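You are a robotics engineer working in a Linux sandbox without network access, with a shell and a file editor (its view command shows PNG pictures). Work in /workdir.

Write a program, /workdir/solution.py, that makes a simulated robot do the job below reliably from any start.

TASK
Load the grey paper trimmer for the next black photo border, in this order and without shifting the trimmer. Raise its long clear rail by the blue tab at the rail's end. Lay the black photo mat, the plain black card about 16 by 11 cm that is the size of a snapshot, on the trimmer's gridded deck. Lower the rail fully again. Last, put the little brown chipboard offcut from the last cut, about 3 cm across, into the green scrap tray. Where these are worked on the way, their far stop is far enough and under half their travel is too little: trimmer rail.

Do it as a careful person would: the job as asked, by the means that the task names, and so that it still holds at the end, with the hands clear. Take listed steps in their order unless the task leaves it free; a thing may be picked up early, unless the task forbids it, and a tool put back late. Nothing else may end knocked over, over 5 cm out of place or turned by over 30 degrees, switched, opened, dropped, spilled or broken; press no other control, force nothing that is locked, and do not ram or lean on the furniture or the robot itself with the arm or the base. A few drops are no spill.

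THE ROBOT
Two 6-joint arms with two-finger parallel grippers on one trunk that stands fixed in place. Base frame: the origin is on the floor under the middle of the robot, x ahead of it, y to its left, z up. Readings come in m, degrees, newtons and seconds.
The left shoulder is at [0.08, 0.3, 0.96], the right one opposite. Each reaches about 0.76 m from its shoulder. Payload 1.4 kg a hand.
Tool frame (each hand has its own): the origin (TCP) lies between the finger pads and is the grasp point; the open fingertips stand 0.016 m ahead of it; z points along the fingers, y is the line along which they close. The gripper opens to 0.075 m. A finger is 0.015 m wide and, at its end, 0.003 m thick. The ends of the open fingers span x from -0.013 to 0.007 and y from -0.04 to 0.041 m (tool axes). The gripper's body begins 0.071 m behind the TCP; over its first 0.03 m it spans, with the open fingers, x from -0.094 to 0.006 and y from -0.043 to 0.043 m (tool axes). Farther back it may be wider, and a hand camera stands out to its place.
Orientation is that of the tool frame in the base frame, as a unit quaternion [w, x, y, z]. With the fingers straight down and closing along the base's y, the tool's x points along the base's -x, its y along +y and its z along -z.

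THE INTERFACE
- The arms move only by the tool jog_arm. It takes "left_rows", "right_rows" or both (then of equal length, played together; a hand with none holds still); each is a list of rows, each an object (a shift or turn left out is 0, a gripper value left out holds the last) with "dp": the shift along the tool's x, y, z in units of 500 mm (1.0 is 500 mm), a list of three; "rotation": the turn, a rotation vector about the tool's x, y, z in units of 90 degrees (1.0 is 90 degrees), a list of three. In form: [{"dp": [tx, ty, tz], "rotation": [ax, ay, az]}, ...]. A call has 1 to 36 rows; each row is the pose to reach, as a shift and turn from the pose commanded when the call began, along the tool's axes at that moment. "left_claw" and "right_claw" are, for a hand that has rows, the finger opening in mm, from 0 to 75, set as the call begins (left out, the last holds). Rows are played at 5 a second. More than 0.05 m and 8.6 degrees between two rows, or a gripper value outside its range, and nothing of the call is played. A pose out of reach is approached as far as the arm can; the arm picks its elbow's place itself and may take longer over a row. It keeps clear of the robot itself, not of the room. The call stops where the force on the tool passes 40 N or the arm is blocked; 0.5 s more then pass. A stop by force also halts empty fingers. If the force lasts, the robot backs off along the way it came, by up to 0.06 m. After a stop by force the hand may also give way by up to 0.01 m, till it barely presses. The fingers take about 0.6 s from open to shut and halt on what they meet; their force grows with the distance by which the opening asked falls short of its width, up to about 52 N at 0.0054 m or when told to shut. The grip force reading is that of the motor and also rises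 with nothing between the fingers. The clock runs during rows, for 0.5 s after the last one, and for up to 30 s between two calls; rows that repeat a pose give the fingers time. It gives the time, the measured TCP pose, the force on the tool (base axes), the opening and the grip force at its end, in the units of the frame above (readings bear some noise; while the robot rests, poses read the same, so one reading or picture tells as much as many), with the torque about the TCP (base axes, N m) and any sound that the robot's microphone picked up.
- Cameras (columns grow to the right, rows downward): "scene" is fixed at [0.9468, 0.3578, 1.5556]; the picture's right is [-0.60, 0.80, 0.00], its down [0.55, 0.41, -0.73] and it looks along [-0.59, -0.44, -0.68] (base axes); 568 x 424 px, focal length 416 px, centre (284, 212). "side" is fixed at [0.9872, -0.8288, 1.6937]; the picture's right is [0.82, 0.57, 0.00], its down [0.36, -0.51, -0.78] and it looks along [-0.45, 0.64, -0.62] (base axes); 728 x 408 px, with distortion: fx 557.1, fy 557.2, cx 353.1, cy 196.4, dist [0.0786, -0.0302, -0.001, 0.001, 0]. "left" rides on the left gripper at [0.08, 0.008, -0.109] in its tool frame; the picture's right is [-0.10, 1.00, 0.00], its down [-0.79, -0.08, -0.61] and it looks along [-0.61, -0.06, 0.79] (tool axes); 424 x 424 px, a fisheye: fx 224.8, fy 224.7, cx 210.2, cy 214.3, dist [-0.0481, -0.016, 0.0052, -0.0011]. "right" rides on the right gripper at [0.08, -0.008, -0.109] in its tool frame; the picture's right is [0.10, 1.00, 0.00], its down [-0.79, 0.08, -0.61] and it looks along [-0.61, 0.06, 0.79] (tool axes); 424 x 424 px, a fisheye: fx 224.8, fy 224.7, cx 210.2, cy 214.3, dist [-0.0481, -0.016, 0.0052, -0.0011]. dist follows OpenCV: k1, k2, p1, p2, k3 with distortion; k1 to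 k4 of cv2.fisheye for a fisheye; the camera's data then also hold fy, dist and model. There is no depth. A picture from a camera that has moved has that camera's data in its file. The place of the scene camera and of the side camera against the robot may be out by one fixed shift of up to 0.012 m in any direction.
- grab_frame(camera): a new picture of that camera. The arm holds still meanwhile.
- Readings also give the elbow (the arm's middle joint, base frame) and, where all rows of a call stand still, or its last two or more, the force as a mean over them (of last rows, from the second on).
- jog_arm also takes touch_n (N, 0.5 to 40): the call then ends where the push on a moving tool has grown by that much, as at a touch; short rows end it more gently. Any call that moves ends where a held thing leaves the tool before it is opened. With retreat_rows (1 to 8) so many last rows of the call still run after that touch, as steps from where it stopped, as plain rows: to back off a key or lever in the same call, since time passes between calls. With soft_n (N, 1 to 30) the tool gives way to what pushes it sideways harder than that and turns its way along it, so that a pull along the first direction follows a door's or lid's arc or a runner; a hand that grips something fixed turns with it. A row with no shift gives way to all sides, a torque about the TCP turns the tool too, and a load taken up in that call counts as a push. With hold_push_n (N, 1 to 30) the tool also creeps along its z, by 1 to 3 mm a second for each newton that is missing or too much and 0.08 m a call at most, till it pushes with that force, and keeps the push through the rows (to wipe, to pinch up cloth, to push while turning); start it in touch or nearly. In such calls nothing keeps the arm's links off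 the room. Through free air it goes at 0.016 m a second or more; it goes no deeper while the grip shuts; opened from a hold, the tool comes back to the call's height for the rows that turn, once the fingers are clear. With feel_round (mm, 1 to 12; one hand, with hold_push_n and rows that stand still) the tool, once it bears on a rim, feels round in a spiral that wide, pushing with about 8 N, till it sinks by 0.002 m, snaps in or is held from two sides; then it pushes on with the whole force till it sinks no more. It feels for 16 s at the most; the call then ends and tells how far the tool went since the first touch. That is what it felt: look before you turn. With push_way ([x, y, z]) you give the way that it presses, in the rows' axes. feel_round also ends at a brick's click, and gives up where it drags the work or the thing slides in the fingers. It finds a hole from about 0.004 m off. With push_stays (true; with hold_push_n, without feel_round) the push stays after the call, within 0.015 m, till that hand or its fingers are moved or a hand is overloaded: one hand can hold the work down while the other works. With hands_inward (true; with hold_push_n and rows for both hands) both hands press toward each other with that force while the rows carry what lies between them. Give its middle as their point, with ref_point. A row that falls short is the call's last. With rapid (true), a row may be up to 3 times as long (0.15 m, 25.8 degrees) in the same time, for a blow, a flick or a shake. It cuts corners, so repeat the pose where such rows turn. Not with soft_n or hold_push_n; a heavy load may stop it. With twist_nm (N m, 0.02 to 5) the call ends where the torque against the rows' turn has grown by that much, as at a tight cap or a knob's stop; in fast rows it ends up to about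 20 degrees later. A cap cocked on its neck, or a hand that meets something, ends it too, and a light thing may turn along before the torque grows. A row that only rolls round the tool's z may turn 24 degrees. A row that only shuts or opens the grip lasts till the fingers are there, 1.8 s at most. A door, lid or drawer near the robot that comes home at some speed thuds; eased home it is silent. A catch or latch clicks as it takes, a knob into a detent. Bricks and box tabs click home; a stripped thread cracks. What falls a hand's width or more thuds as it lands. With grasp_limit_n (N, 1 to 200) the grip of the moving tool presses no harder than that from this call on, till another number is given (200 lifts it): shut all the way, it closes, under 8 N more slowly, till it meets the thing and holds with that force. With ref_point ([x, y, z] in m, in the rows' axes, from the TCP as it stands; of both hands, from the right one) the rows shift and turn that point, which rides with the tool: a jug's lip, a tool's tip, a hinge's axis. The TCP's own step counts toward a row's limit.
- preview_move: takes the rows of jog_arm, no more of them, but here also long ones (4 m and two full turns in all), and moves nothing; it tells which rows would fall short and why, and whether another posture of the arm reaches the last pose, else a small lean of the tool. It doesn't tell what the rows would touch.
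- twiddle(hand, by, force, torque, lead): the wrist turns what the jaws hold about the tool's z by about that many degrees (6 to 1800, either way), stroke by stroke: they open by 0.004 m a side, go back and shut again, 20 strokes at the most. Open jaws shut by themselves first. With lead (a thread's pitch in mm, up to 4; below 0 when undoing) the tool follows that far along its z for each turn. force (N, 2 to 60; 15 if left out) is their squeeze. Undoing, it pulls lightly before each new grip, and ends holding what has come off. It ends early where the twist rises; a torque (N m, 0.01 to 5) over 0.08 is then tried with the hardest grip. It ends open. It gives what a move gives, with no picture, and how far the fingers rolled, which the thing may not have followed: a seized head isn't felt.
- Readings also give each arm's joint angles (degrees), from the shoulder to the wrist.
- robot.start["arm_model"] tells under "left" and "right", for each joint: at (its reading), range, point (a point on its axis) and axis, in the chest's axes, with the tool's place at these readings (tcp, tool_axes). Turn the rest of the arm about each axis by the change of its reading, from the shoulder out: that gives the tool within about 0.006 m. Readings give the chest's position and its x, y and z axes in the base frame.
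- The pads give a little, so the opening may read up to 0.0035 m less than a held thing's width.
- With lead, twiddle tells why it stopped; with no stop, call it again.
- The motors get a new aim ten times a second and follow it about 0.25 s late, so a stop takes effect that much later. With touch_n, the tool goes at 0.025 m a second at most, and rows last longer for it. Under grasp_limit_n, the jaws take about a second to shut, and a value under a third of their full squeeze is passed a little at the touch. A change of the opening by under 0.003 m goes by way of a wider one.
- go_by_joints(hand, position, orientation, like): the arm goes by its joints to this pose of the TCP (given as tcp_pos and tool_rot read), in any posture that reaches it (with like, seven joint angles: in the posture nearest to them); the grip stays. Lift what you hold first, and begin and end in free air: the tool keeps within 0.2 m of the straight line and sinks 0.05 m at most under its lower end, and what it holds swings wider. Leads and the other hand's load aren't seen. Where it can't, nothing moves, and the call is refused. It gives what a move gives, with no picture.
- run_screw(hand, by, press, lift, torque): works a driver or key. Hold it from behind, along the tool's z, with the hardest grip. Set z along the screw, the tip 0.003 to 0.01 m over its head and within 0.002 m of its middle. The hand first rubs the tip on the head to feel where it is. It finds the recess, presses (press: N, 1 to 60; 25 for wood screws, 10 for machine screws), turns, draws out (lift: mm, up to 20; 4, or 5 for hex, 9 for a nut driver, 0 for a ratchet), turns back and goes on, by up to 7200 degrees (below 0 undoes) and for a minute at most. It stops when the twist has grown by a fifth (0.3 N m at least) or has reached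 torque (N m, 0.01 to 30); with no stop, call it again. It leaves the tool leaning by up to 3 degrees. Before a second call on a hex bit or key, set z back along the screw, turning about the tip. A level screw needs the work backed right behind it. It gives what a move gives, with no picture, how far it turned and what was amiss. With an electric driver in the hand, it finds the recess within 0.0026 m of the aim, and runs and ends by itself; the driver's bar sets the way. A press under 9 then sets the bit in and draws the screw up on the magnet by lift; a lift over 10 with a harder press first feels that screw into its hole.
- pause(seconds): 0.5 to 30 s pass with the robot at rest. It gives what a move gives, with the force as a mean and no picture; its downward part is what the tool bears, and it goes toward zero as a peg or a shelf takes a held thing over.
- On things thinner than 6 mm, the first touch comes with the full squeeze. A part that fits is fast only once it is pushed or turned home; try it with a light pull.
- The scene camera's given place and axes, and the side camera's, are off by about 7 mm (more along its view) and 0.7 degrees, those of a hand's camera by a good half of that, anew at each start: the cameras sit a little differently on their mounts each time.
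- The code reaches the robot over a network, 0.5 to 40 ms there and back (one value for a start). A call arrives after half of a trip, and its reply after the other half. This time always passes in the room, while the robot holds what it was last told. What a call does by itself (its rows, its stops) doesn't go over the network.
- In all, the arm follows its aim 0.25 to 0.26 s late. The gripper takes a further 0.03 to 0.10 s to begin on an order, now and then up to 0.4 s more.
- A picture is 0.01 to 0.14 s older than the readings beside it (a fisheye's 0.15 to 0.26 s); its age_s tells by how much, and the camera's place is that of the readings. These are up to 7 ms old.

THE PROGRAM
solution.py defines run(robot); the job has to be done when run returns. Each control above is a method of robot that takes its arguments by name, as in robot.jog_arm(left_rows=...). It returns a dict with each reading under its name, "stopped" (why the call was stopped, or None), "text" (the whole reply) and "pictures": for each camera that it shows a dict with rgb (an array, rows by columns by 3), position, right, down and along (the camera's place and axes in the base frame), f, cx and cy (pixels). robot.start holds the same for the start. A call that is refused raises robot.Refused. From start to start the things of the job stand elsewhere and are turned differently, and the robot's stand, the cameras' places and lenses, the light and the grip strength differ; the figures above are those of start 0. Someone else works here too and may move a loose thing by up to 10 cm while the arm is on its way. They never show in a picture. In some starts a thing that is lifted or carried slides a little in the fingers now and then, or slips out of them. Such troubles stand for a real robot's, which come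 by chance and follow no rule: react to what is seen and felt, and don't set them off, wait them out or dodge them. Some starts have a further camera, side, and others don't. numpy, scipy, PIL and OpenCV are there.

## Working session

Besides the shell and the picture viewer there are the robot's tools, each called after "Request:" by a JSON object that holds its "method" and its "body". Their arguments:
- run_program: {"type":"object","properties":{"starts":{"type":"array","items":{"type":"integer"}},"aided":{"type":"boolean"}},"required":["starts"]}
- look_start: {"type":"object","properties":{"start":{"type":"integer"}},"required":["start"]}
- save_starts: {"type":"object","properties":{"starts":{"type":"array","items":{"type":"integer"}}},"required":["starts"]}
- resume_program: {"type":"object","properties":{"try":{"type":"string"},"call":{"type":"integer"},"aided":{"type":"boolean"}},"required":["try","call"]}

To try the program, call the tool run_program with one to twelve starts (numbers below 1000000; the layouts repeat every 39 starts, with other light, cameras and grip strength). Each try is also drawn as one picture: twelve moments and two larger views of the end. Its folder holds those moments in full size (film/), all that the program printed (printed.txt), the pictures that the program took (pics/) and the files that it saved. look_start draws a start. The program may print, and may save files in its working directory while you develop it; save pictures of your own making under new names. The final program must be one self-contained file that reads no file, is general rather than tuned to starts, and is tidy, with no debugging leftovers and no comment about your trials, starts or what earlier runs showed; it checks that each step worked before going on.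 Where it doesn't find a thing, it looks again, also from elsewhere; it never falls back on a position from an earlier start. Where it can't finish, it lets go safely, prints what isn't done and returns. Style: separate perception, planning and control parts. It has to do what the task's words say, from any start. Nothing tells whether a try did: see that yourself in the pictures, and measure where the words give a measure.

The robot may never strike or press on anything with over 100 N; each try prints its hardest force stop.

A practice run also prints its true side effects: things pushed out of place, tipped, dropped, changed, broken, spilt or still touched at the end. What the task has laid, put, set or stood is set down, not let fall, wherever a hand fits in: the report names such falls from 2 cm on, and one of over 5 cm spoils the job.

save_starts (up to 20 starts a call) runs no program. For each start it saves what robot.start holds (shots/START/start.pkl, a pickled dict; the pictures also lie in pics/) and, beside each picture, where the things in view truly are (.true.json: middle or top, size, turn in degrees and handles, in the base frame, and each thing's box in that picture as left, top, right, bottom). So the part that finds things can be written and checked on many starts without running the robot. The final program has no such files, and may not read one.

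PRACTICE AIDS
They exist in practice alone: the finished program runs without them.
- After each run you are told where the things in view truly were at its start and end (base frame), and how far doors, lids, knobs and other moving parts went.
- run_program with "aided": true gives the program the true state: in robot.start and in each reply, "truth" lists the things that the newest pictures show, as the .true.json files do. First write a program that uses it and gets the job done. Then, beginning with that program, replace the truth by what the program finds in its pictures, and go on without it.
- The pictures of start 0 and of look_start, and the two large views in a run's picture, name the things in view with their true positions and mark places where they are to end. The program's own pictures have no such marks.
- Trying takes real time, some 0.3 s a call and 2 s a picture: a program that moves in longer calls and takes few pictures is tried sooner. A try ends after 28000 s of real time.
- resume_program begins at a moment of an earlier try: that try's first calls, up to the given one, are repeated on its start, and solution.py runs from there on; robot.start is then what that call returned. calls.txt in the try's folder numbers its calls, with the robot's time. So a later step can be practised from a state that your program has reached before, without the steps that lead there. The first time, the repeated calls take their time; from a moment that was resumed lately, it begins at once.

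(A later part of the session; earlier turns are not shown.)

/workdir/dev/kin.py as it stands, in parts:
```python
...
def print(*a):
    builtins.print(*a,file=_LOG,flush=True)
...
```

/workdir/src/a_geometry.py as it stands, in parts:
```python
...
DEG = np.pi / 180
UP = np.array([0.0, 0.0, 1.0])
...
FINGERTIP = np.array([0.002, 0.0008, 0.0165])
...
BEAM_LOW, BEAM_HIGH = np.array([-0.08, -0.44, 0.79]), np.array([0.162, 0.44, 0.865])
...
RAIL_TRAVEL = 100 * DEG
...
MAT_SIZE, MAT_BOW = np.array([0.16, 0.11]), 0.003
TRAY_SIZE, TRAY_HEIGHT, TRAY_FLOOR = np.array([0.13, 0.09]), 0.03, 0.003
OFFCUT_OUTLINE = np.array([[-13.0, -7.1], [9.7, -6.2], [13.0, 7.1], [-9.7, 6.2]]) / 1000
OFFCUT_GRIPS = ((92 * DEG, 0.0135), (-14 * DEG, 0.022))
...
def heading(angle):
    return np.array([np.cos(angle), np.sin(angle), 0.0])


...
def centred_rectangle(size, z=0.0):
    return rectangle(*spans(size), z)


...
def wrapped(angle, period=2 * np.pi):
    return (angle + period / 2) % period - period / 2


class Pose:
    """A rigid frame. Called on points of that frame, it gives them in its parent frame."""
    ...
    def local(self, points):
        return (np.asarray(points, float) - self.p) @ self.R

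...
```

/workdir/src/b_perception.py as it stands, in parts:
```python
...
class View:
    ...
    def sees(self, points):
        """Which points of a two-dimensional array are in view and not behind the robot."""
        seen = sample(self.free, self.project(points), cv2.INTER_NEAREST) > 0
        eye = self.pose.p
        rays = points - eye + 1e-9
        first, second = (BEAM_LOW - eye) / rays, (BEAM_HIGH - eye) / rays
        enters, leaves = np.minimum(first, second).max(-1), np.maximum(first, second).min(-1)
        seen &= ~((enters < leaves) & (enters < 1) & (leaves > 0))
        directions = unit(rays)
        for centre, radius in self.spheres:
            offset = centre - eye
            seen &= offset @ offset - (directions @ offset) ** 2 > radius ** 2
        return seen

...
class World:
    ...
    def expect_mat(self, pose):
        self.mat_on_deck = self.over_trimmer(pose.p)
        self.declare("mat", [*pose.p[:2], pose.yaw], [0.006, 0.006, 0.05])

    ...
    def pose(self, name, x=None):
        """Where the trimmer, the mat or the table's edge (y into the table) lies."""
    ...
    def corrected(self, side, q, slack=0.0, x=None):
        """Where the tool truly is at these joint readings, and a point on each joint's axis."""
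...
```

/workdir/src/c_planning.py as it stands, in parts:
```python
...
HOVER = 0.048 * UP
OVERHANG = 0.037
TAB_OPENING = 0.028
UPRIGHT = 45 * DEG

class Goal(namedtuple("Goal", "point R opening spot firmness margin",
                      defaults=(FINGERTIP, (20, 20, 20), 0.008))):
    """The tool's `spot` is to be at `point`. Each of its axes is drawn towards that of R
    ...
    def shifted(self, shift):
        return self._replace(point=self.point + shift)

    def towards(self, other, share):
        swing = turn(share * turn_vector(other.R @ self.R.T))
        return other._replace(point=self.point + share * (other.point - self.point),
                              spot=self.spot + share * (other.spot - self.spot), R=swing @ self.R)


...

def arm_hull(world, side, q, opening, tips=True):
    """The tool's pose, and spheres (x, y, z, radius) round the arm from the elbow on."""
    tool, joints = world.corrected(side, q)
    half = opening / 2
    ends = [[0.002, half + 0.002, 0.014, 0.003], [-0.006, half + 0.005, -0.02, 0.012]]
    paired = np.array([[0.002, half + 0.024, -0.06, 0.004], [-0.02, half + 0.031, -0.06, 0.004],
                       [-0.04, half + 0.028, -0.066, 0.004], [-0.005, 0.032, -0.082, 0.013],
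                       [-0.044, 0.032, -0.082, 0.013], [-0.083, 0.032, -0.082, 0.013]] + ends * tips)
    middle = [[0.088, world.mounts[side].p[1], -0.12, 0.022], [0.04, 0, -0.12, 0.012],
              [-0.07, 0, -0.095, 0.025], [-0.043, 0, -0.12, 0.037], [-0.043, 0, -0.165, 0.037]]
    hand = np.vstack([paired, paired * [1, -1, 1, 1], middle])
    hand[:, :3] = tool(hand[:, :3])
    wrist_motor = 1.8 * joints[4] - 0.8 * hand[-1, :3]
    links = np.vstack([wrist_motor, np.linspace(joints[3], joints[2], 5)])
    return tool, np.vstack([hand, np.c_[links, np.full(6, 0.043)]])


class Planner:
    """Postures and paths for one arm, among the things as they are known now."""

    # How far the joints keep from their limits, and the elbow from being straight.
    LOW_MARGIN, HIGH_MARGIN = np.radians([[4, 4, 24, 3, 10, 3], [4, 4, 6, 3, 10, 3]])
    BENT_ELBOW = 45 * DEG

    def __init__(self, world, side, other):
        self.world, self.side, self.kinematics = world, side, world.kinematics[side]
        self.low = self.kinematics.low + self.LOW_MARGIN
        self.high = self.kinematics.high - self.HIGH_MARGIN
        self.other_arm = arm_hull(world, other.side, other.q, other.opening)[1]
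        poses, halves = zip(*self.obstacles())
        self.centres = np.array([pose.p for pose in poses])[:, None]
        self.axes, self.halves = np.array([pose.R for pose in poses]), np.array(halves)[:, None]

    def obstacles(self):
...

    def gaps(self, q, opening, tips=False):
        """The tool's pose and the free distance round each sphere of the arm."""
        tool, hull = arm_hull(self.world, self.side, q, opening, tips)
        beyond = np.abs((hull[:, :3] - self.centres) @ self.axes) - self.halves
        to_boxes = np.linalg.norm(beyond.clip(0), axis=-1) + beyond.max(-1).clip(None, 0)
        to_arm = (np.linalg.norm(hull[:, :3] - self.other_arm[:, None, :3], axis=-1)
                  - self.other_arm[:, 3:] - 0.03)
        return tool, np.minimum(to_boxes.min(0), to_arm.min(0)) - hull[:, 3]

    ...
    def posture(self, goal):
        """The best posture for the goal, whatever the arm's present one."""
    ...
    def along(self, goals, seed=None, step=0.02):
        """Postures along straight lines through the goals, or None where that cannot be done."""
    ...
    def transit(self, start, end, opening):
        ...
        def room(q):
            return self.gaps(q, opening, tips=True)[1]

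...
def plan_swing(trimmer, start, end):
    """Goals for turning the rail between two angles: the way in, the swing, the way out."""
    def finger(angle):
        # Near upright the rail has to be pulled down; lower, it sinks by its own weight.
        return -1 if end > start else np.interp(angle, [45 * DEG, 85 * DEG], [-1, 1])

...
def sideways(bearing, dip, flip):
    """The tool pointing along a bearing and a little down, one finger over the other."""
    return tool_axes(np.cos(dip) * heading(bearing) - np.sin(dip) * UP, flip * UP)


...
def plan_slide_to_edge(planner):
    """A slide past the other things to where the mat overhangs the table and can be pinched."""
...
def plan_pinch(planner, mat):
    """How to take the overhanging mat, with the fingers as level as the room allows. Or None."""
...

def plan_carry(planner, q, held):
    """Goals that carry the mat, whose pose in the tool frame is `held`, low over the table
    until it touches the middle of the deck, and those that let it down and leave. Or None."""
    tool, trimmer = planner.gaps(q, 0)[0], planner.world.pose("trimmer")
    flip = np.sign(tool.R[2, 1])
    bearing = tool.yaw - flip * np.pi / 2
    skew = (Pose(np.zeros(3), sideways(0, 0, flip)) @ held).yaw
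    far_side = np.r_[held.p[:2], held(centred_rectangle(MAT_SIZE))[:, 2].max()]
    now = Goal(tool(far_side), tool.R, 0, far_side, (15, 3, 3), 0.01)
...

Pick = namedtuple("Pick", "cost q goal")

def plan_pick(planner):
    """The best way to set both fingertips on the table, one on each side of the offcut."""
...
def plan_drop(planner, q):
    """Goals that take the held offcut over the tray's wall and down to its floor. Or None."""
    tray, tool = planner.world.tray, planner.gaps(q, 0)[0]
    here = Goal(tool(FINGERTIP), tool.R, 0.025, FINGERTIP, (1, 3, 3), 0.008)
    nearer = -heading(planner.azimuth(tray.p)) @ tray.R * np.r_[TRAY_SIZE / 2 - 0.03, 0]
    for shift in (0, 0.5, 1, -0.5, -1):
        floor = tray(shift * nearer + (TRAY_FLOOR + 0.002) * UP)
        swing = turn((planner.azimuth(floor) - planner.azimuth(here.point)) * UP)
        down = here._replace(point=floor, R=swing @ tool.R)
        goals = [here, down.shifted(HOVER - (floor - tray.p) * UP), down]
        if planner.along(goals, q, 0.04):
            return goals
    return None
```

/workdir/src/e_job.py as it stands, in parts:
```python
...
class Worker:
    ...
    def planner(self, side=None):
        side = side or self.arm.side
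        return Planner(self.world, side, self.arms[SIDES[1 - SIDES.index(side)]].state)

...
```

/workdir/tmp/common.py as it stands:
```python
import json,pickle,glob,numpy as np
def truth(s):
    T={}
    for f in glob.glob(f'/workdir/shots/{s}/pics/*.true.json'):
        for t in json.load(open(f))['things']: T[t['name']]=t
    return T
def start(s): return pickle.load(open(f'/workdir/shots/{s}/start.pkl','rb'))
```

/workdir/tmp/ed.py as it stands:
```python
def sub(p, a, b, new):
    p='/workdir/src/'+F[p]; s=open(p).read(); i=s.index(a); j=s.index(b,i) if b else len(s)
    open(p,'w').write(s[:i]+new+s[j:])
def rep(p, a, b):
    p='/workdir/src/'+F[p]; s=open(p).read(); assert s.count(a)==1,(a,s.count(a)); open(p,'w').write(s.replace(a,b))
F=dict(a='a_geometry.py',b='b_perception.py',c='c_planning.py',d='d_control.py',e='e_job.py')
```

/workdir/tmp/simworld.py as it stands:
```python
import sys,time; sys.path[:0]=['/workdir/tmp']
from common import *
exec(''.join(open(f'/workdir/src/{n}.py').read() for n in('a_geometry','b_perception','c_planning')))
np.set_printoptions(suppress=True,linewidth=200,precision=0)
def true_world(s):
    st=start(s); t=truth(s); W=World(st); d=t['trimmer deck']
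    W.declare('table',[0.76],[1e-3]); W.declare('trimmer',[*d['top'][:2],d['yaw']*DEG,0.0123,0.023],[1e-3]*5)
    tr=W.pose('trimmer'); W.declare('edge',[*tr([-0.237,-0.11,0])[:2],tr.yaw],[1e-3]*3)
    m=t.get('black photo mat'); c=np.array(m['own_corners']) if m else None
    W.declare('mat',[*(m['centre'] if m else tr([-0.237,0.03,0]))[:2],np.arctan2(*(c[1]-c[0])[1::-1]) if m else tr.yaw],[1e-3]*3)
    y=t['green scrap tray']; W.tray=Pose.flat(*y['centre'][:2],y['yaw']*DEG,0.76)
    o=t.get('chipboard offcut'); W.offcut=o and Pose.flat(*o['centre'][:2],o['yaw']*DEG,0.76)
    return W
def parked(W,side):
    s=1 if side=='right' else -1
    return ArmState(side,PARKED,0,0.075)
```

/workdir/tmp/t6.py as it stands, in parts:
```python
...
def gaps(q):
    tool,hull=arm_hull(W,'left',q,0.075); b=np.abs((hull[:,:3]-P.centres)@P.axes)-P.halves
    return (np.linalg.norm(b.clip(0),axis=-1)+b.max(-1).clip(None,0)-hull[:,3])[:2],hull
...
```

```bash
cd /workdir/tmp && cat > e1.py <<'E'
from ed import *
sub('c','def arm_hull(','class Planner:','''def arm_hull(world, side, q, opening):
    """The tool's pose, and spheres (x, y, z, radius) round the arm from the fingers' ends,
    which come first, to the elbow."""
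    tool, joints = world.corrected(side, q)
    half = opening / 2
    paired = [[0.002, half + 0.002, 0.014, 0.003], [-0.006, half + 0.005, -0.02, 0.012],
              [-0.081, half + 0.012, -0.061, 0.015], [0.002, half + 0.024, -0.06, 0.004],
              [-0.02, half + 0.031, -0.06, 0.004], [-0.04, half + 0.028, -0.066, 0.004],
              *([x, 0.032, -0.082, 0.013] for x in (-0.005, -0.044, -0.083))]
    middle = [[0.088, world.mounts[side].p[1], -0.12, 0.022], [0.04, 0, -0.12, 0.012],
              [-0.07, 0, -0.095, 0.025], [-0.043, 0, -0.12, 0.037], [-0.043, 0, -0.165, 0.037]]
    hand = np.array([[x, sign * y, z, r] for x, y, z, r in paired for sign in (1, -1)] + middle)
    hand[:, :3] = tool(hand[:, :3])
    wrist_motor = 1.8 * joints[4] - 0.8 * hand[-1, :3]
    links = np.vstack([wrist_motor, np.linspace(joints[3], joints[2], 5)])
    return tool, np.vstack([hand, np.c_[links, np.full(6, 0.043)]])


''')
rep('c','''    BENT_ELBOW = 45 * DEG
''','''    BENT_ELBOW = 45 * DEG
    # Among the gaps from obstacles to spheres: those from the things to the fingers' ends.
    WORKING_GAPS = np.s_[3:, :6]
''')
sub('c','    def gaps(self','        beyond =','''    def gaps(self, q, opening, in_air=False):
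        """The tool's pose and the free distance round each sphere of the arm. Unless the
        hand is to be in the air, the fingers' ends only have to avoid the robot itself."""
        tool, hull = arm_hull(self.world, self.side, q, opening)
''')
rep('c','''        to_arm = (np''','''        if not in_air:
            to_boxes[self.WORKING_GAPS] = np.inf
        to_arm = (np''')
rep('c','tips=True)[1]','in_air=True)[1]')
rep('c','''    def towards(self, other''','''    def amended(self, shift):
        """The goal to aim at where the arm is known to miss by the opposite of this shift."""
        return self._replace(point=self.point + shift, margin=self.margin - np.linalg.norm(shift))

    def towards(self, other''')
sub('c','def plan_carry(','Pick = namedtuple','''def release_goals(tip, bearing, flip):
    """Goals that let the mat's near side down at a point of the deck. The opened fingers
    tip up until it slides off the lower one, on which it would otherwise stay."""
    lower_tip = FINGERTIP - [0, flip * RELEASE_OPENING / 2, 0]
    opened, tipped = (Goal(tip + 0.007 * UP, sideways(bearing, dip * DEG, flip), RELEASE_OPENING,
                           lower_tip, firmness, 0.003)
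                      for dip, firmness in ((30, (18, 6, 6)), (72, (4, 12, 2))))
    back = tipped.shifted(-0.015 * heading(bearing))
    return [opened, tipped, back, back.shifted(HOVER)._replace(firmness=(2, 5, 2))]


Carry = namedtuple("Carry", "cost way release")


def plan_carry(planner, q, held):
    """How to carry the mat, whose pose in the tool frame is `held`, low over the table
    and to let it down on the middle of the deck. Or None."""
    tool, trimmer = planner.gaps(q, 0)[0], planner.world.pose("trimmer")
    flip = np.sign(tool.R[2, 1])
    bearing = tool.yaw - flip * np.pi / 2
    skew = (Pose(np.zeros(3), sideways(0, 0, flip)) @ held).yaw
    far_side = np.r_[held.p[:2], held(centred_rectangle(MAT_SIZE))[:, 2].max()]
    now = Goal(tool(far_side), tool.R, 0, far_side, (15, 3, 3), 0.01)
    raised = now._replace(point=np.r_[now.point[:2], trimmer.p[2] + 0.016],
                          R=sideways(bearing, 12 * DEG, flip))
    options = []
    for quarter in range(4):
        swing = wrapped(trimmer.yaw + quarter * np.pi / 2 - skew - bearing)
        ahead, flat = heading(bearing + swing), sideways(bearing + swing, 0, flip)
        # The mat goes a little farther as it slides off the finger.
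        laid = Pose(trimmer.p - flat @ held.p - 0.014 * ahead, flat)
        over = raised._replace(point=laid(far_side) + 0.016 * UP,
                               R=sideways(bearing + swing, 14 * DEG, flip))
        release = release_goals(laid(FINGERTIP) - 0.009 * ahead, bearing + swing, flip)
        way = planner.along([now, raised, over, release[0]], q, 0.04)
        tipping = way and way[-1].cost < 20 and planner.along(release[:2], way[-1].q, 0.04)
        if tipping and tipping[-1].cost < 20:
            cost = way[-1].cost + 3 * tipping[-1].cost + 2 * abs(swing) + 5 * (quarter % 2 == 0)
            options.append(Carry(cost, [now, raised, over, release[0]], release))
    return min(options, key=lambda option: option.cost, default=None)


''')
rep('a','0.03, 0.003\n','0.03, 0.004\n')
rep('c','(TRAY_FLOOR + 0.002)','(TRAY_FLOOR + 0.006)')
rep('b','(BEAM_LOW - eye) / rays, (BEAM_HIGH - eye) / rays','(BEAM_LOW - 0.01 - eye) / rays, (BEAM_HIGH + 0.01 - eye) / rays')
E
python e1.py; cat > t_all.py <<'E'
from simworld import *
from multiprocessing import Pool
def one(s):
    W=true_world(s); W.rail_angle=RAIL_TRAVEL; P=lambda: Planner(W,'left',parked(W,'right')); o=f"{s}:"
    inc=lambda q: round(np.degrees(np.arccos(abs(P().gaps(q,0)[0].R[2,1]))))
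    t0=time.time(); sl=plan_slide_to_edge(P())
    if sl:
        W.expect_mat(sl.target); p=plan_pinch(P(),W.pose('mat')); q=P().along([*p.way_in,*p.stages],p.q)
        c=q and plan_carry(P(),q[-1].q,p.held)
        o+=f" slide{len(sl.goals)} inc{np.degrees(np.arccos(abs(p.stages[0].R[2,1]))):.0f} path{bool(q)}"
        if c:
            a=P().along(c.way,q[-1].q); b=a and P().along(c.release[:2],a[-1].q); e=b and P().along(c.release[1:],b[-1].q)
            z=W.pose('trimmer').R.T@c.release[0].R[:,2]
            o+=f" carry cost{c.cost:.1f} dir{np.degrees(np.arctan2(z[1],z[0])):.0f} {[x and (inc(x[-1].q),round(x[-1].q[2]/DEG)) for x in (a,b,e)]}"
    else: o+=" NOSLIDE"
    o+=f" {time.time()-t0:.0f}s"
    for a,b in((0,RAIL_TRAVEL),(RAIL_TRAVEL,0)):
        W.rail_angle=a; wi,sw,wo=plan_swing(W.pose('trimmer'),a,b); q=P().posture(wi[0]); W.rail_angle=None
        r=P().along(wi+sw+wo,q.q); o+=f" rail{q.feasible and r and round(np.degrees(min(x.q[2] for x in r)))}"
    W.rail_angle=0; k=W.offcut and plan_pick(P())
    if k:
        r=P().along([k.goal.shifted(HOVER),k.goal],k.q); d=plan_drop(P(),k.q)
        T=P().gaps(r[-1].q,0)[0]
        o+=f" open{k.goal.opening*1e3:.0f} lean{np.degrees(np.arccos(-T.R[2,2])):.0f} el{np.degrees(r[-1].q[2]):.0f}"+("" if d else " NODROP")
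    else: o+=" NOPICK"
    return o
with Pool(2) as p: print("\n".join(p.map(one,[int(a) for a in sys.argv[1:]],1)))
E
OMP_NUM_THREADS=1 python t_all.py 0 1 2 8 10 11 6 15 21
```

```text
multiprocessing.pool.RemoteTraceback: 
"""
Traceback (most recent call last):
  File "/workdir/tmp/t_all.py", line 6, in one
    t0=time.time(); sl=plan_slide_to_edge(P())
                       ~~~~~~~~~~~~~~~~~~^^^^^
  File "<string>", line 1081, in plan_slide_to_edge
  File "<string>", line 1139, in plan_pinch
  File "<string>", line 1177, in plan_carry
  File "<string>", line 1147, in release_goals
NameError: name 'RELEASE_OPENING' is not defined
"""

The above exception was the direct cause of the following exception:

Traceback (most recent call last):
  File "/workdir/tmp/t_all.py", line 27, in <module>
    with Pool(2) as p: print("\n".join(p.map(one,[int(a) for a in sys.argv[1:]],1)))
                                       ~~~~~^^^^^^^^^^^^^^^^^^^^^^^^^^^^^^^^^^^^^^
NameError: name 'RELEASE_OPENING' is not defined
```

```bash
cd /workdir/tmp && python - <<'E'
from ed import *
rep('c','TAB_OPENING = 0.028\n','TAB_OPENING, RELEASE_OPENING = 0.028, 0.036\n')
E
OMP_NUM_THREADS=1 python t_all.py 0 1 2 8 10 11 6 15 21
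```

```text
0: slide2 inc52 pathTrue carry cost3.4 dir-1 [(30, 108), (71, 43), (71, 45)] 32s rail30 rail28 open26 lean0 el54
1: slide2 inc52 pathTrue carry cost3.1 dir-1 [(30, 133), (72, 87), (72, 89)] 35s rail42 rail43 open26 lean0 el134
2: slide2 inc52 pathTrue carry cost3.1 dir-1 [(30, 122), (72, 70), (72, 72)] 28s rail41 rail42 open26 lean0 el79
8: slide2 inc24 pathTrue carry cost3.1 dir-1 [(30, 115), (72, 59), (72, 61)] 14s rail26 rail26 open26 lean19 el44
10: slide2 inc43 pathTrue carry cost3.1 dir-1 [(30, 129), (72, 83), (72, 84)] 24s rail38 rail38 open26 lean0 el86
11: slide2 inc34 pathTrue carry cost3.1 dir-1 [(30, 121), (72, 67), (72, 70)] 21s rail36 rail36 open26 lean0 el91
6: slide2 inc12 pathTrue carry cost30.9 dir-90 [(60, 62), (72, 74), (72, 66)] 11s rail72 rail77 open26 lean0 el139
15: slide2 inc34 pathTrue carry cost3.2 dir19 [(32, 169), (72, 133), (72, 132)] 27s rail67 rail71 open26 lean0 el130
21: slide2 inc12 pathTrue carry cost3.1 dir-1 [(30, 163), (72, 126), (72, 126)] 15s rail55 rail61 open26 lean0 el120
```

```bash
cd /workdir/tmp && cat > t8.py <<'E'
from simworld import *
for s in (6,15,21):
    W=true_world(s); W.rail_angle=RAIL_TRAVEL; P=Planner(W,'left',parked(W,'right')); T=W.pose('trimmer'); print(s,T.p*1e3,W.pose('mat').p*1e3,W.tray.p*1e3)
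    sl=plan_slide_to_edge(P); p=plan_pinch(P,sl.target); R=p.stages[0].R; flip=np.sign(R[2,1]); print('flip',flip, T.local(sl.target.p)*1e3, p.held.p*1e3)
    if s>6: continue
    for d in (0,20,40,60,90,-30,-60,-90):
        o=f"{d}:"
        for c in ([0,0],[0.03,0],[0,-0.06],[0,0.05]):
            b=T.yaw+d*DEG; g=release_goals(T([*c,0])-0.055*heading(b),b,flip)[0]; r=P.posture(g)
            o+=f"  {r.feasible} {r.cost:.0f} {np.degrees(np.arccos(abs(P.gaps(r.q,0)[0].R[2,1]))):.0f} {np.degrees(r.q)}"
        print(o)
print(np.degrees(P.low),np.degrees(P.high))
E
OMP_NUM_THREADS=1 python t8.py
```

```text
6 [467. 380. 772.] [230. 410. 760.] [202. 605. 760.]
flip -1.0 [-210.  -92.  -10.] [-31.   1.  41.]
0:  True 0 30 [-32.  33. 157. -67.  63.  73.]  True 0 30 [-28.  35. 152. -63.  66.  75.]  True 0 30 [-18.  35. 163. -77.  74.  81.]  True 0 30 [-41.  33. 150. -56.  55.  66.]
20:  True 0 30 [-15.  36. 165. -81.  94.  92.]  True 0 30 [-13.  35. 159. -73.  96.  93.]  True 0 30 [  2.  36. 166. -80. 109. 101.]  True 0 30 [-27.  35. 161. -75.  84.  86.]
40:  True 0 29 [  4.  32. 161. -65. 127. 115.]  True 0 30 [  4.  33. 154. -59. 127. 115.]  True 5 18 [ 21.  47. 160. -85. 144. 115.]  True 0 30 [ -9.  33. 161. -70. 117. 107.]
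60:  True 28 19 [ 15.  43. 154. -70. 148. 115.]  True 25 19 [ 14.  43. 147. -63. 148. 115.]  True 61 20 [ 25.  42. 152. -66. 152. 115.]  True 10 19 [  6.  43. 154. -73. 145. 115.]
90:  True 24 24 [  21.   66.   77.   85.  147. -115.]  True 40 28 [  20.   69.   69.   85.  147. -115.]  True 14 23 [  30.   67.   77.   85.  148. -115.]  True 59 28 [  13.   66.   75.   85.  144. -115.]
-30:  True 0 30 [-41.  37. 128. -14.  35.  34.]  True 0 30 [-38.  39. 123. -15.  37.  39.]  True 0 30 [-33.  34. 140. -32.  40.  46.]  True 0 33 [-46.  40. 115.   5.  36.  24.]
-60:  True 0 34 [-38.  57.  78.  56.  35. -14.]  False 8 30 [-37.  63.  67.  62.  30. -23.]  True 3 26 [-34.  49. 101.  28.  26.  -0.]  True 2 33 [-44.  62.  68.  63.  34. -20.]
-90:  False 232 24 [-43.  72.  65.  60.  17.   1.]  False 115 28 [-36.  62.  73.  46.  22. -18.]  True 4 42 [-24.  72.  45.  85.  47. -32.]  False 153 31 [-46.  78.  46.  85.  18. -57.]
15 [417. 430. 772.] [180. 460. 760.] [182. 654. 760.]
flip 1.0 [-210.  -92.  -10.] [-17.   1.  41.]
21 [467. 430. 772.] [230. 460. 760.] [253. 605. 760.]
flip 1.0 [-210.  -92.  -10.] [35.  1. 42.]
[-144.  -84.   26.  -85.   12. -115.] [169. 114. 169.  85. 168. 115.]
```

```bash
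cd /workdir/tmp && python - <<'E'
from ed import *
rep('c','way[-1].cost < 20 and','way[-1].cost < 5 and')
rep('c','tipping[-1].cost < 20','tipping[-1].cost < 10')
E
cat > t8.py <<'E'
from simworld import *
s=6
W=true_world(s); W.rail_angle=RAIL_TRAVEL; P=Planner(W,'left',parked(W,'right')); T=W.pose('trimmer')
_al=Planner.along
def al(self,goals,seed=None,step=0.02):
    r=_al(self,goals,seed,step)
    if len(goals)==4 and step==0.04:
        z=T.R.T@goals[-1].R[:,2]
        print('   dir',round(np.degrees(np.arctan2(z[1],z[0]))),np.degrees(seed), r and (np.degrees(r[-1].q),round(r[-1].cost)))
    return r
Planner.along=al
sl=plan_slide_to_edge(P); print(sl and T.local(sl.target.p)*1e3)
E
OMP_NUM_THREADS=1 timeout 300 python t8.py | head -60
```

```text
   dir 90 [  49.   67.  105.   82.  130. -100.] (array([  19.,   70.,   68.,   85.,  147., -115.]), 45)
   dir -179 [  49.   67.  105.   82.  130. -100.] (array([ -7.,  67.,  44.,  85.,  94., -98.]), 39)
   dir -90 [  49.   67.  105.   82.  130. -100.] (array([-25.,  59.,  62.,  73.,  64., -31.]), 20)
   dir -1 [  49.   67.  105.   82.  130. -100.] None
   dir 110 [  44.   57.  107.   81.  113. -109.] (array([  19.,   65.,   74.,   85.,  138., -115.]), 14)
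   dir -159 [  44.   57.  107.   81.  113. -109.] (array([ -6.,  68.,  41.,  85.,  85., -77.]), 43)
   dir -70 [  44.   57.  107.   81.  113. -109.] (array([-26.,  55.,  69.,  57.,  63.,  -7.]), 24)
   dir 19 [  44.   57.  107.   81.  113. -109.] (array([  15.,   55.,  100.,   66.,  146., -115.]), 689)
   dir 90 [ 36.  59.  97.  77. 138.  61.] (array([ 13.,  76.,  42.,  81., 146.,  23.]), 0)
   dir -179 [ 36.  59.  97.  77. 138.  61.] (array([-18.,  70.,  37.,  85.,  96.,  74.]), 46)
   dir -90 [ 36.  59.  97.  77. 138.  61.] (array([-40.,  62.,  73.,  85.,  52., 115.]), 15)
   dir -1 [ 36.  59.  97.  77. 138.  61.] (array([ -0.,  36., 165., -81.,  90., -90.]), 0)
[-210.  -92.  -10.]
```

```bash
cd /workdir/tmp && cat > t8.py <<'E'
from simworld import *
from multiprocessing import Pool
def one(s):
    W=true_world(s); W.rail_angle=RAIL_TRAVEL; P=Planner(W,'left',parked(W,'right')); T=W.pose('trimmer')
    sl=plan_slide_to_edge(P); p=plan_pinch(P,sl.target); q=P.along([*p.way_in,*p.stages],p.q); c=plan_carry(P,q[-1].q,p.held)
    path=P.along(c.way+c.release[1:],q[-1].q); o=f"{s} inc{np.degrees(np.arccos(abs(p.stages[0].R[2,1]))):.0f}\n"
    for a,b in zip(path,path[1:]):
        m=(a.q+b.q)/2; t,g=P.gaps(m,0); cz=(t@p.held)(centred_rectangle(MAT_SIZE))[:,2]-0.76
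        if np.abs(b.q-a.q).max()>15*DEG: o+=f"{np.degrees(a.q)} {np.degrees(b.q)} mid gap {g.min()*1e3:.0f} corners {cz*1e3} cost {b.cost:.1f}\n"
    return o
with Pool(2) as p: print("".join(p.map(one,[6,15,21,0,8,10],1)))
E
OMP_NUM_THREADS=1 timeout 400 python t8.py
```

```text
6 inc24
[ 42.  53. 108.  65. 158.  48.] [ 43.  49. 116.  49. 164.  35.] mid gap 10 corners [55. 53. 26. 28.] cost 0.1
[ 42.  49. 119.  36. 168.  24.] [ 41.  39. 146. -33. 165. -29.] mid gap 18 corners [40. 38. 12. 14.] cost 0.0
[ 41.  39. 146. -33. 165. -29.] [ 38.  44. 155. -68. 158. -52.] mid gap 21 corners [51. 50. 22. 23.] cost 0.0
[ 28.  43. 161. -85. 139. -69.] [ 18.  36. 166. -85. 119. -76.] mid gap 17 corners [68. 66. 26. 28.] cost 0.5
[ 11.  35. 166. -85. 109. -82.] [  2.  34. 165. -85.  94. -89.] mid gap 30 corners [74. 72. 26. 28.] cost 0.8
[ -0.  36. 165. -81.  90. -90.] [ -0.  24. 161. -56.  90. -90.] mid gap 34 corners [ 49.  49. -13. -13.] cost 0.0
[ -0.  24. 161. -56.  90. -90.] [ -0.  18. 154. -35.  90. -90.] mid gap 44 corners [ 51.  51. -24. -24.] cost 0.0
[ -0.  18. 154. -35.  90. -90.] [ -0.  16. 146. -17.  90. -90.] mid gap 54 corners [ 52.  52. -34. -33.] cost 0.0
[ -0.  16. 146. -17.  90. -90.] [ -0.  18. 137.  -1.  90. -90.] mid gap 62 corners [ 53.  53. -42. -42.] cost 0.0
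15 inc34
[ 29.  32. 134.  30. 158.  12.] [ 28.  32. 139.  14. 161.  -1.] mid gap 9 corners [72. 77. 37. 32.] cost 12.5
[ 28.  32. 139.  14. 161.  -1.] [ 20.  18. 168. -50. 145. -50.] mid gap 2 corners [56. 70. 24.  9.] cost 0.7
[-11.  33. 169. -79.  98. -85.] [-12.  23. 166. -60.  96. -85.] mid gap 36 corners [ 33.  65.   5. -27.] cost 0.0
[-12.  23. 166. -60.  96. -85.] [-13.  14. 160. -37.  95. -85.] mid gap 44 corners [ 31.  68.  -2. -39.] cost 0.0
[-13.  14. 160. -37.  95. -85.] [-14.  12. 152. -18.  94. -85.] mid gap 53 corners [ 29.  72.  -9. -51.] cost 0.0
[-14.  12. 152. -18.  94. -85.] [-14.  13. 143.  -2.  93. -85.] mid gap 62 corners [ 28.  75. -14. -61.] cost 0.0
21 inc12
[ 35.  50. 119.  47. 165.  36.] [ 35.  43. 133.  13. 168.   8.] mid gap 10 corners [49. 47. 23. 25.] cost 0.1
[ 35.  43. 133.  13. 168.   8.] [ 34.  40. 150. -39. 165. -31.] mid gap 10 corners [45. 44. 18. 20.] cost 0.0
[ 34.  40. 150. -39. 165. -31.] [ 31.  45. 157. -73. 158. -53.] mid gap 14 corners [50. 49. 23. 24.] cost 0.0
[ 23.  44. 160. -85. 142. -67.] [ 12.  35. 168. -85. 120. -76.] mid gap 19 corners [68. 66. 26. 28.] cost 0.6
[  9.  36. 165. -85. 116. -79.] [ -3.  34. 166. -85.  96. -88.] mid gap 30 corners [73. 71. 26. 28.] cost 1.0
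[-14.  36. 163. -78.  78. -97.] [-13.  24. 159. -54.  80. -98.] mid gap 34 corners [ 49.  49. -13. -13.] cost 0.0
[-13.  24. 159. -54.  80. -98.] [-12.  18. 153. -33.  82. -99.] mid gap 44 corners [ 51.  51. -23. -23.] cost 0.0
[-12.  18. 153. -33.  82. -99.] [-11.  17. 145. -16.  84. -99.] mid gap 54 corners [ 52.  52. -33. -33.] cost 0.0
[-11.  17. 145. -16.  84. -99.] [-10.  18. 136.  -0.  86. -99.] mid gap 62 corners [ 53.  53. -42. -42.] cost 0.0
0 inc52
[ 71.  80.  46.  70. 168.  16.] [ 70.  77.  52.  54. 168.  -0.] mid gap 30 corners [52. 48. 26. 29.] cost 7.1
[ 70.  77.  52.  54. 168.  -0.] [ 68.  56. 103. -29. 157. -53.] mid gap 29 corners [37. 33.  3.  7.] cost 0.0
[ 41.  50. 108. -38.  87. -92.] [ 41.  49. 101. -21.  87. -92.] mid gap 35 corners [ 47.  47. -15. -15.] cost 0.0
[ 41.  49. 101. -21.  87. -92.] [ 41.  49.  92.  -4.  88. -93.] mid gap 44 corners [ 48.  48. -26. -26.] cost 0.0
[ 41.  49.  92.  -4.  88. -93.] [ 42.  53.  80.  13.  88. -93.] mid gap 53 corners [ 49.  49. -37. -37.] cost 0.0
[ 42.  53.  80.  13.  88. -93.] [ 42.  59.  63.  32.  89. -93.] mid gap 62 corners [ 49.  49. -46. -46.] cost 0.0
[ 42.  59.  63.  32.  89. -93.] [ 42.  68.  43.  50.  89. -93.] mid gap 68 corners [ 49.  49. -53. -52.] cost 0.1
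8 inc24
[ 60.  67.  73.  48. 168.   5.] [ 58.  50. 122. -47. 155. -58.] mid gap 29 corners [29. 24. -9. -3.] cost 0.0
[ 58.  50. 122. -47. 155. -58.] [ 56.  53. 126. -64. 147. -69.] mid gap 24 corners [53. 52. 26. 27.] cost 0.0
[  27.   47.  115.  -41.   74. -100.] [  27.   45.  109.  -24.   76. -101.] mid gap 34 corners [ 50.  50. -12. -12.] cost 0.0
[  27.   45.  109.  -24.   76. -101.] [  28.   45.  100.   -7.   78. -103.] mid gap 44 corners [ 51.  51. -23. -23.] cost 0.0
[  28.   45.  100.   -7.   78. -103.] [  29.   47.   90.    9.   81. -103.] mid gap 53 corners [ 52.  52. -33. -33.] cost 0.0
[  29.   47.   90.    9.   81. -103.] [  30.   52.   76.   26.   83. -104.] mid gap 61 corners [ 53.  53. -42. -42.] cost 0.0
[  30.   52.   76.   26.   83. -104.] [  30.   60.   59.   44.   86. -104.] mid gap 68 corners [ 53.  52. -49. -49.] cost 0.0
10 inc43
[ 62.  52.  94.  61. 155.  28.] [ 64.  51. 102.  44. 162.  17.] mid gap 9 corners [65. 64. 26. 28.] cost 0.1
[ 64.  51. 102.  44. 162.  17.] [ 64.  49. 114.  11. 168.  -7.] mid gap 16 corners [54. 53. 24. 25.] cost 0.0
[ 64.  49. 114.  11. 168.  -7.] [ 63.  46. 127. -29. 164. -37.] mid gap 16 corners [48. 47. 22. 23.] cost 0.0
[ 63.  46. 127. -29. 164. -37.] [ 61.  44. 134. -47. 156. -52.] mid gap 10 corners [54. 53. 25. 26.] cost 0.1
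[  24.   42.  129.  -49.   72. -101.] [  25.   38.  123.  -31.   74. -103.] mid gap 34 corners [ 48.  48. -14. -14.] cost 0.0
[  25.   38.  123.  -31.   74. -103.] [  26.   37.  116.  -15.   77. -104.] mid gap 44 corners [ 49.  49. -25. -25.] cost 0.0
[  26.   37.  116.  -15.   77. -104.] [  27.   38.  107.    2.   80. -105.] mid gap 53 corners [ 50.  50. -35. -35.] cost 0.0
[  27.   38.  107.    2.   80. -105.] [  28.   42.   96.   17.   82. -106.] mid gap 61 corners [ 50.  50. -44. -44.] cost 0.0
[  28.   42.   96.   17.   82. -106.] [  29.   47.   83.   33.   85. -106.] mid gap 68 corners [ 50.  50. -52. -52.] cost 0.0
```

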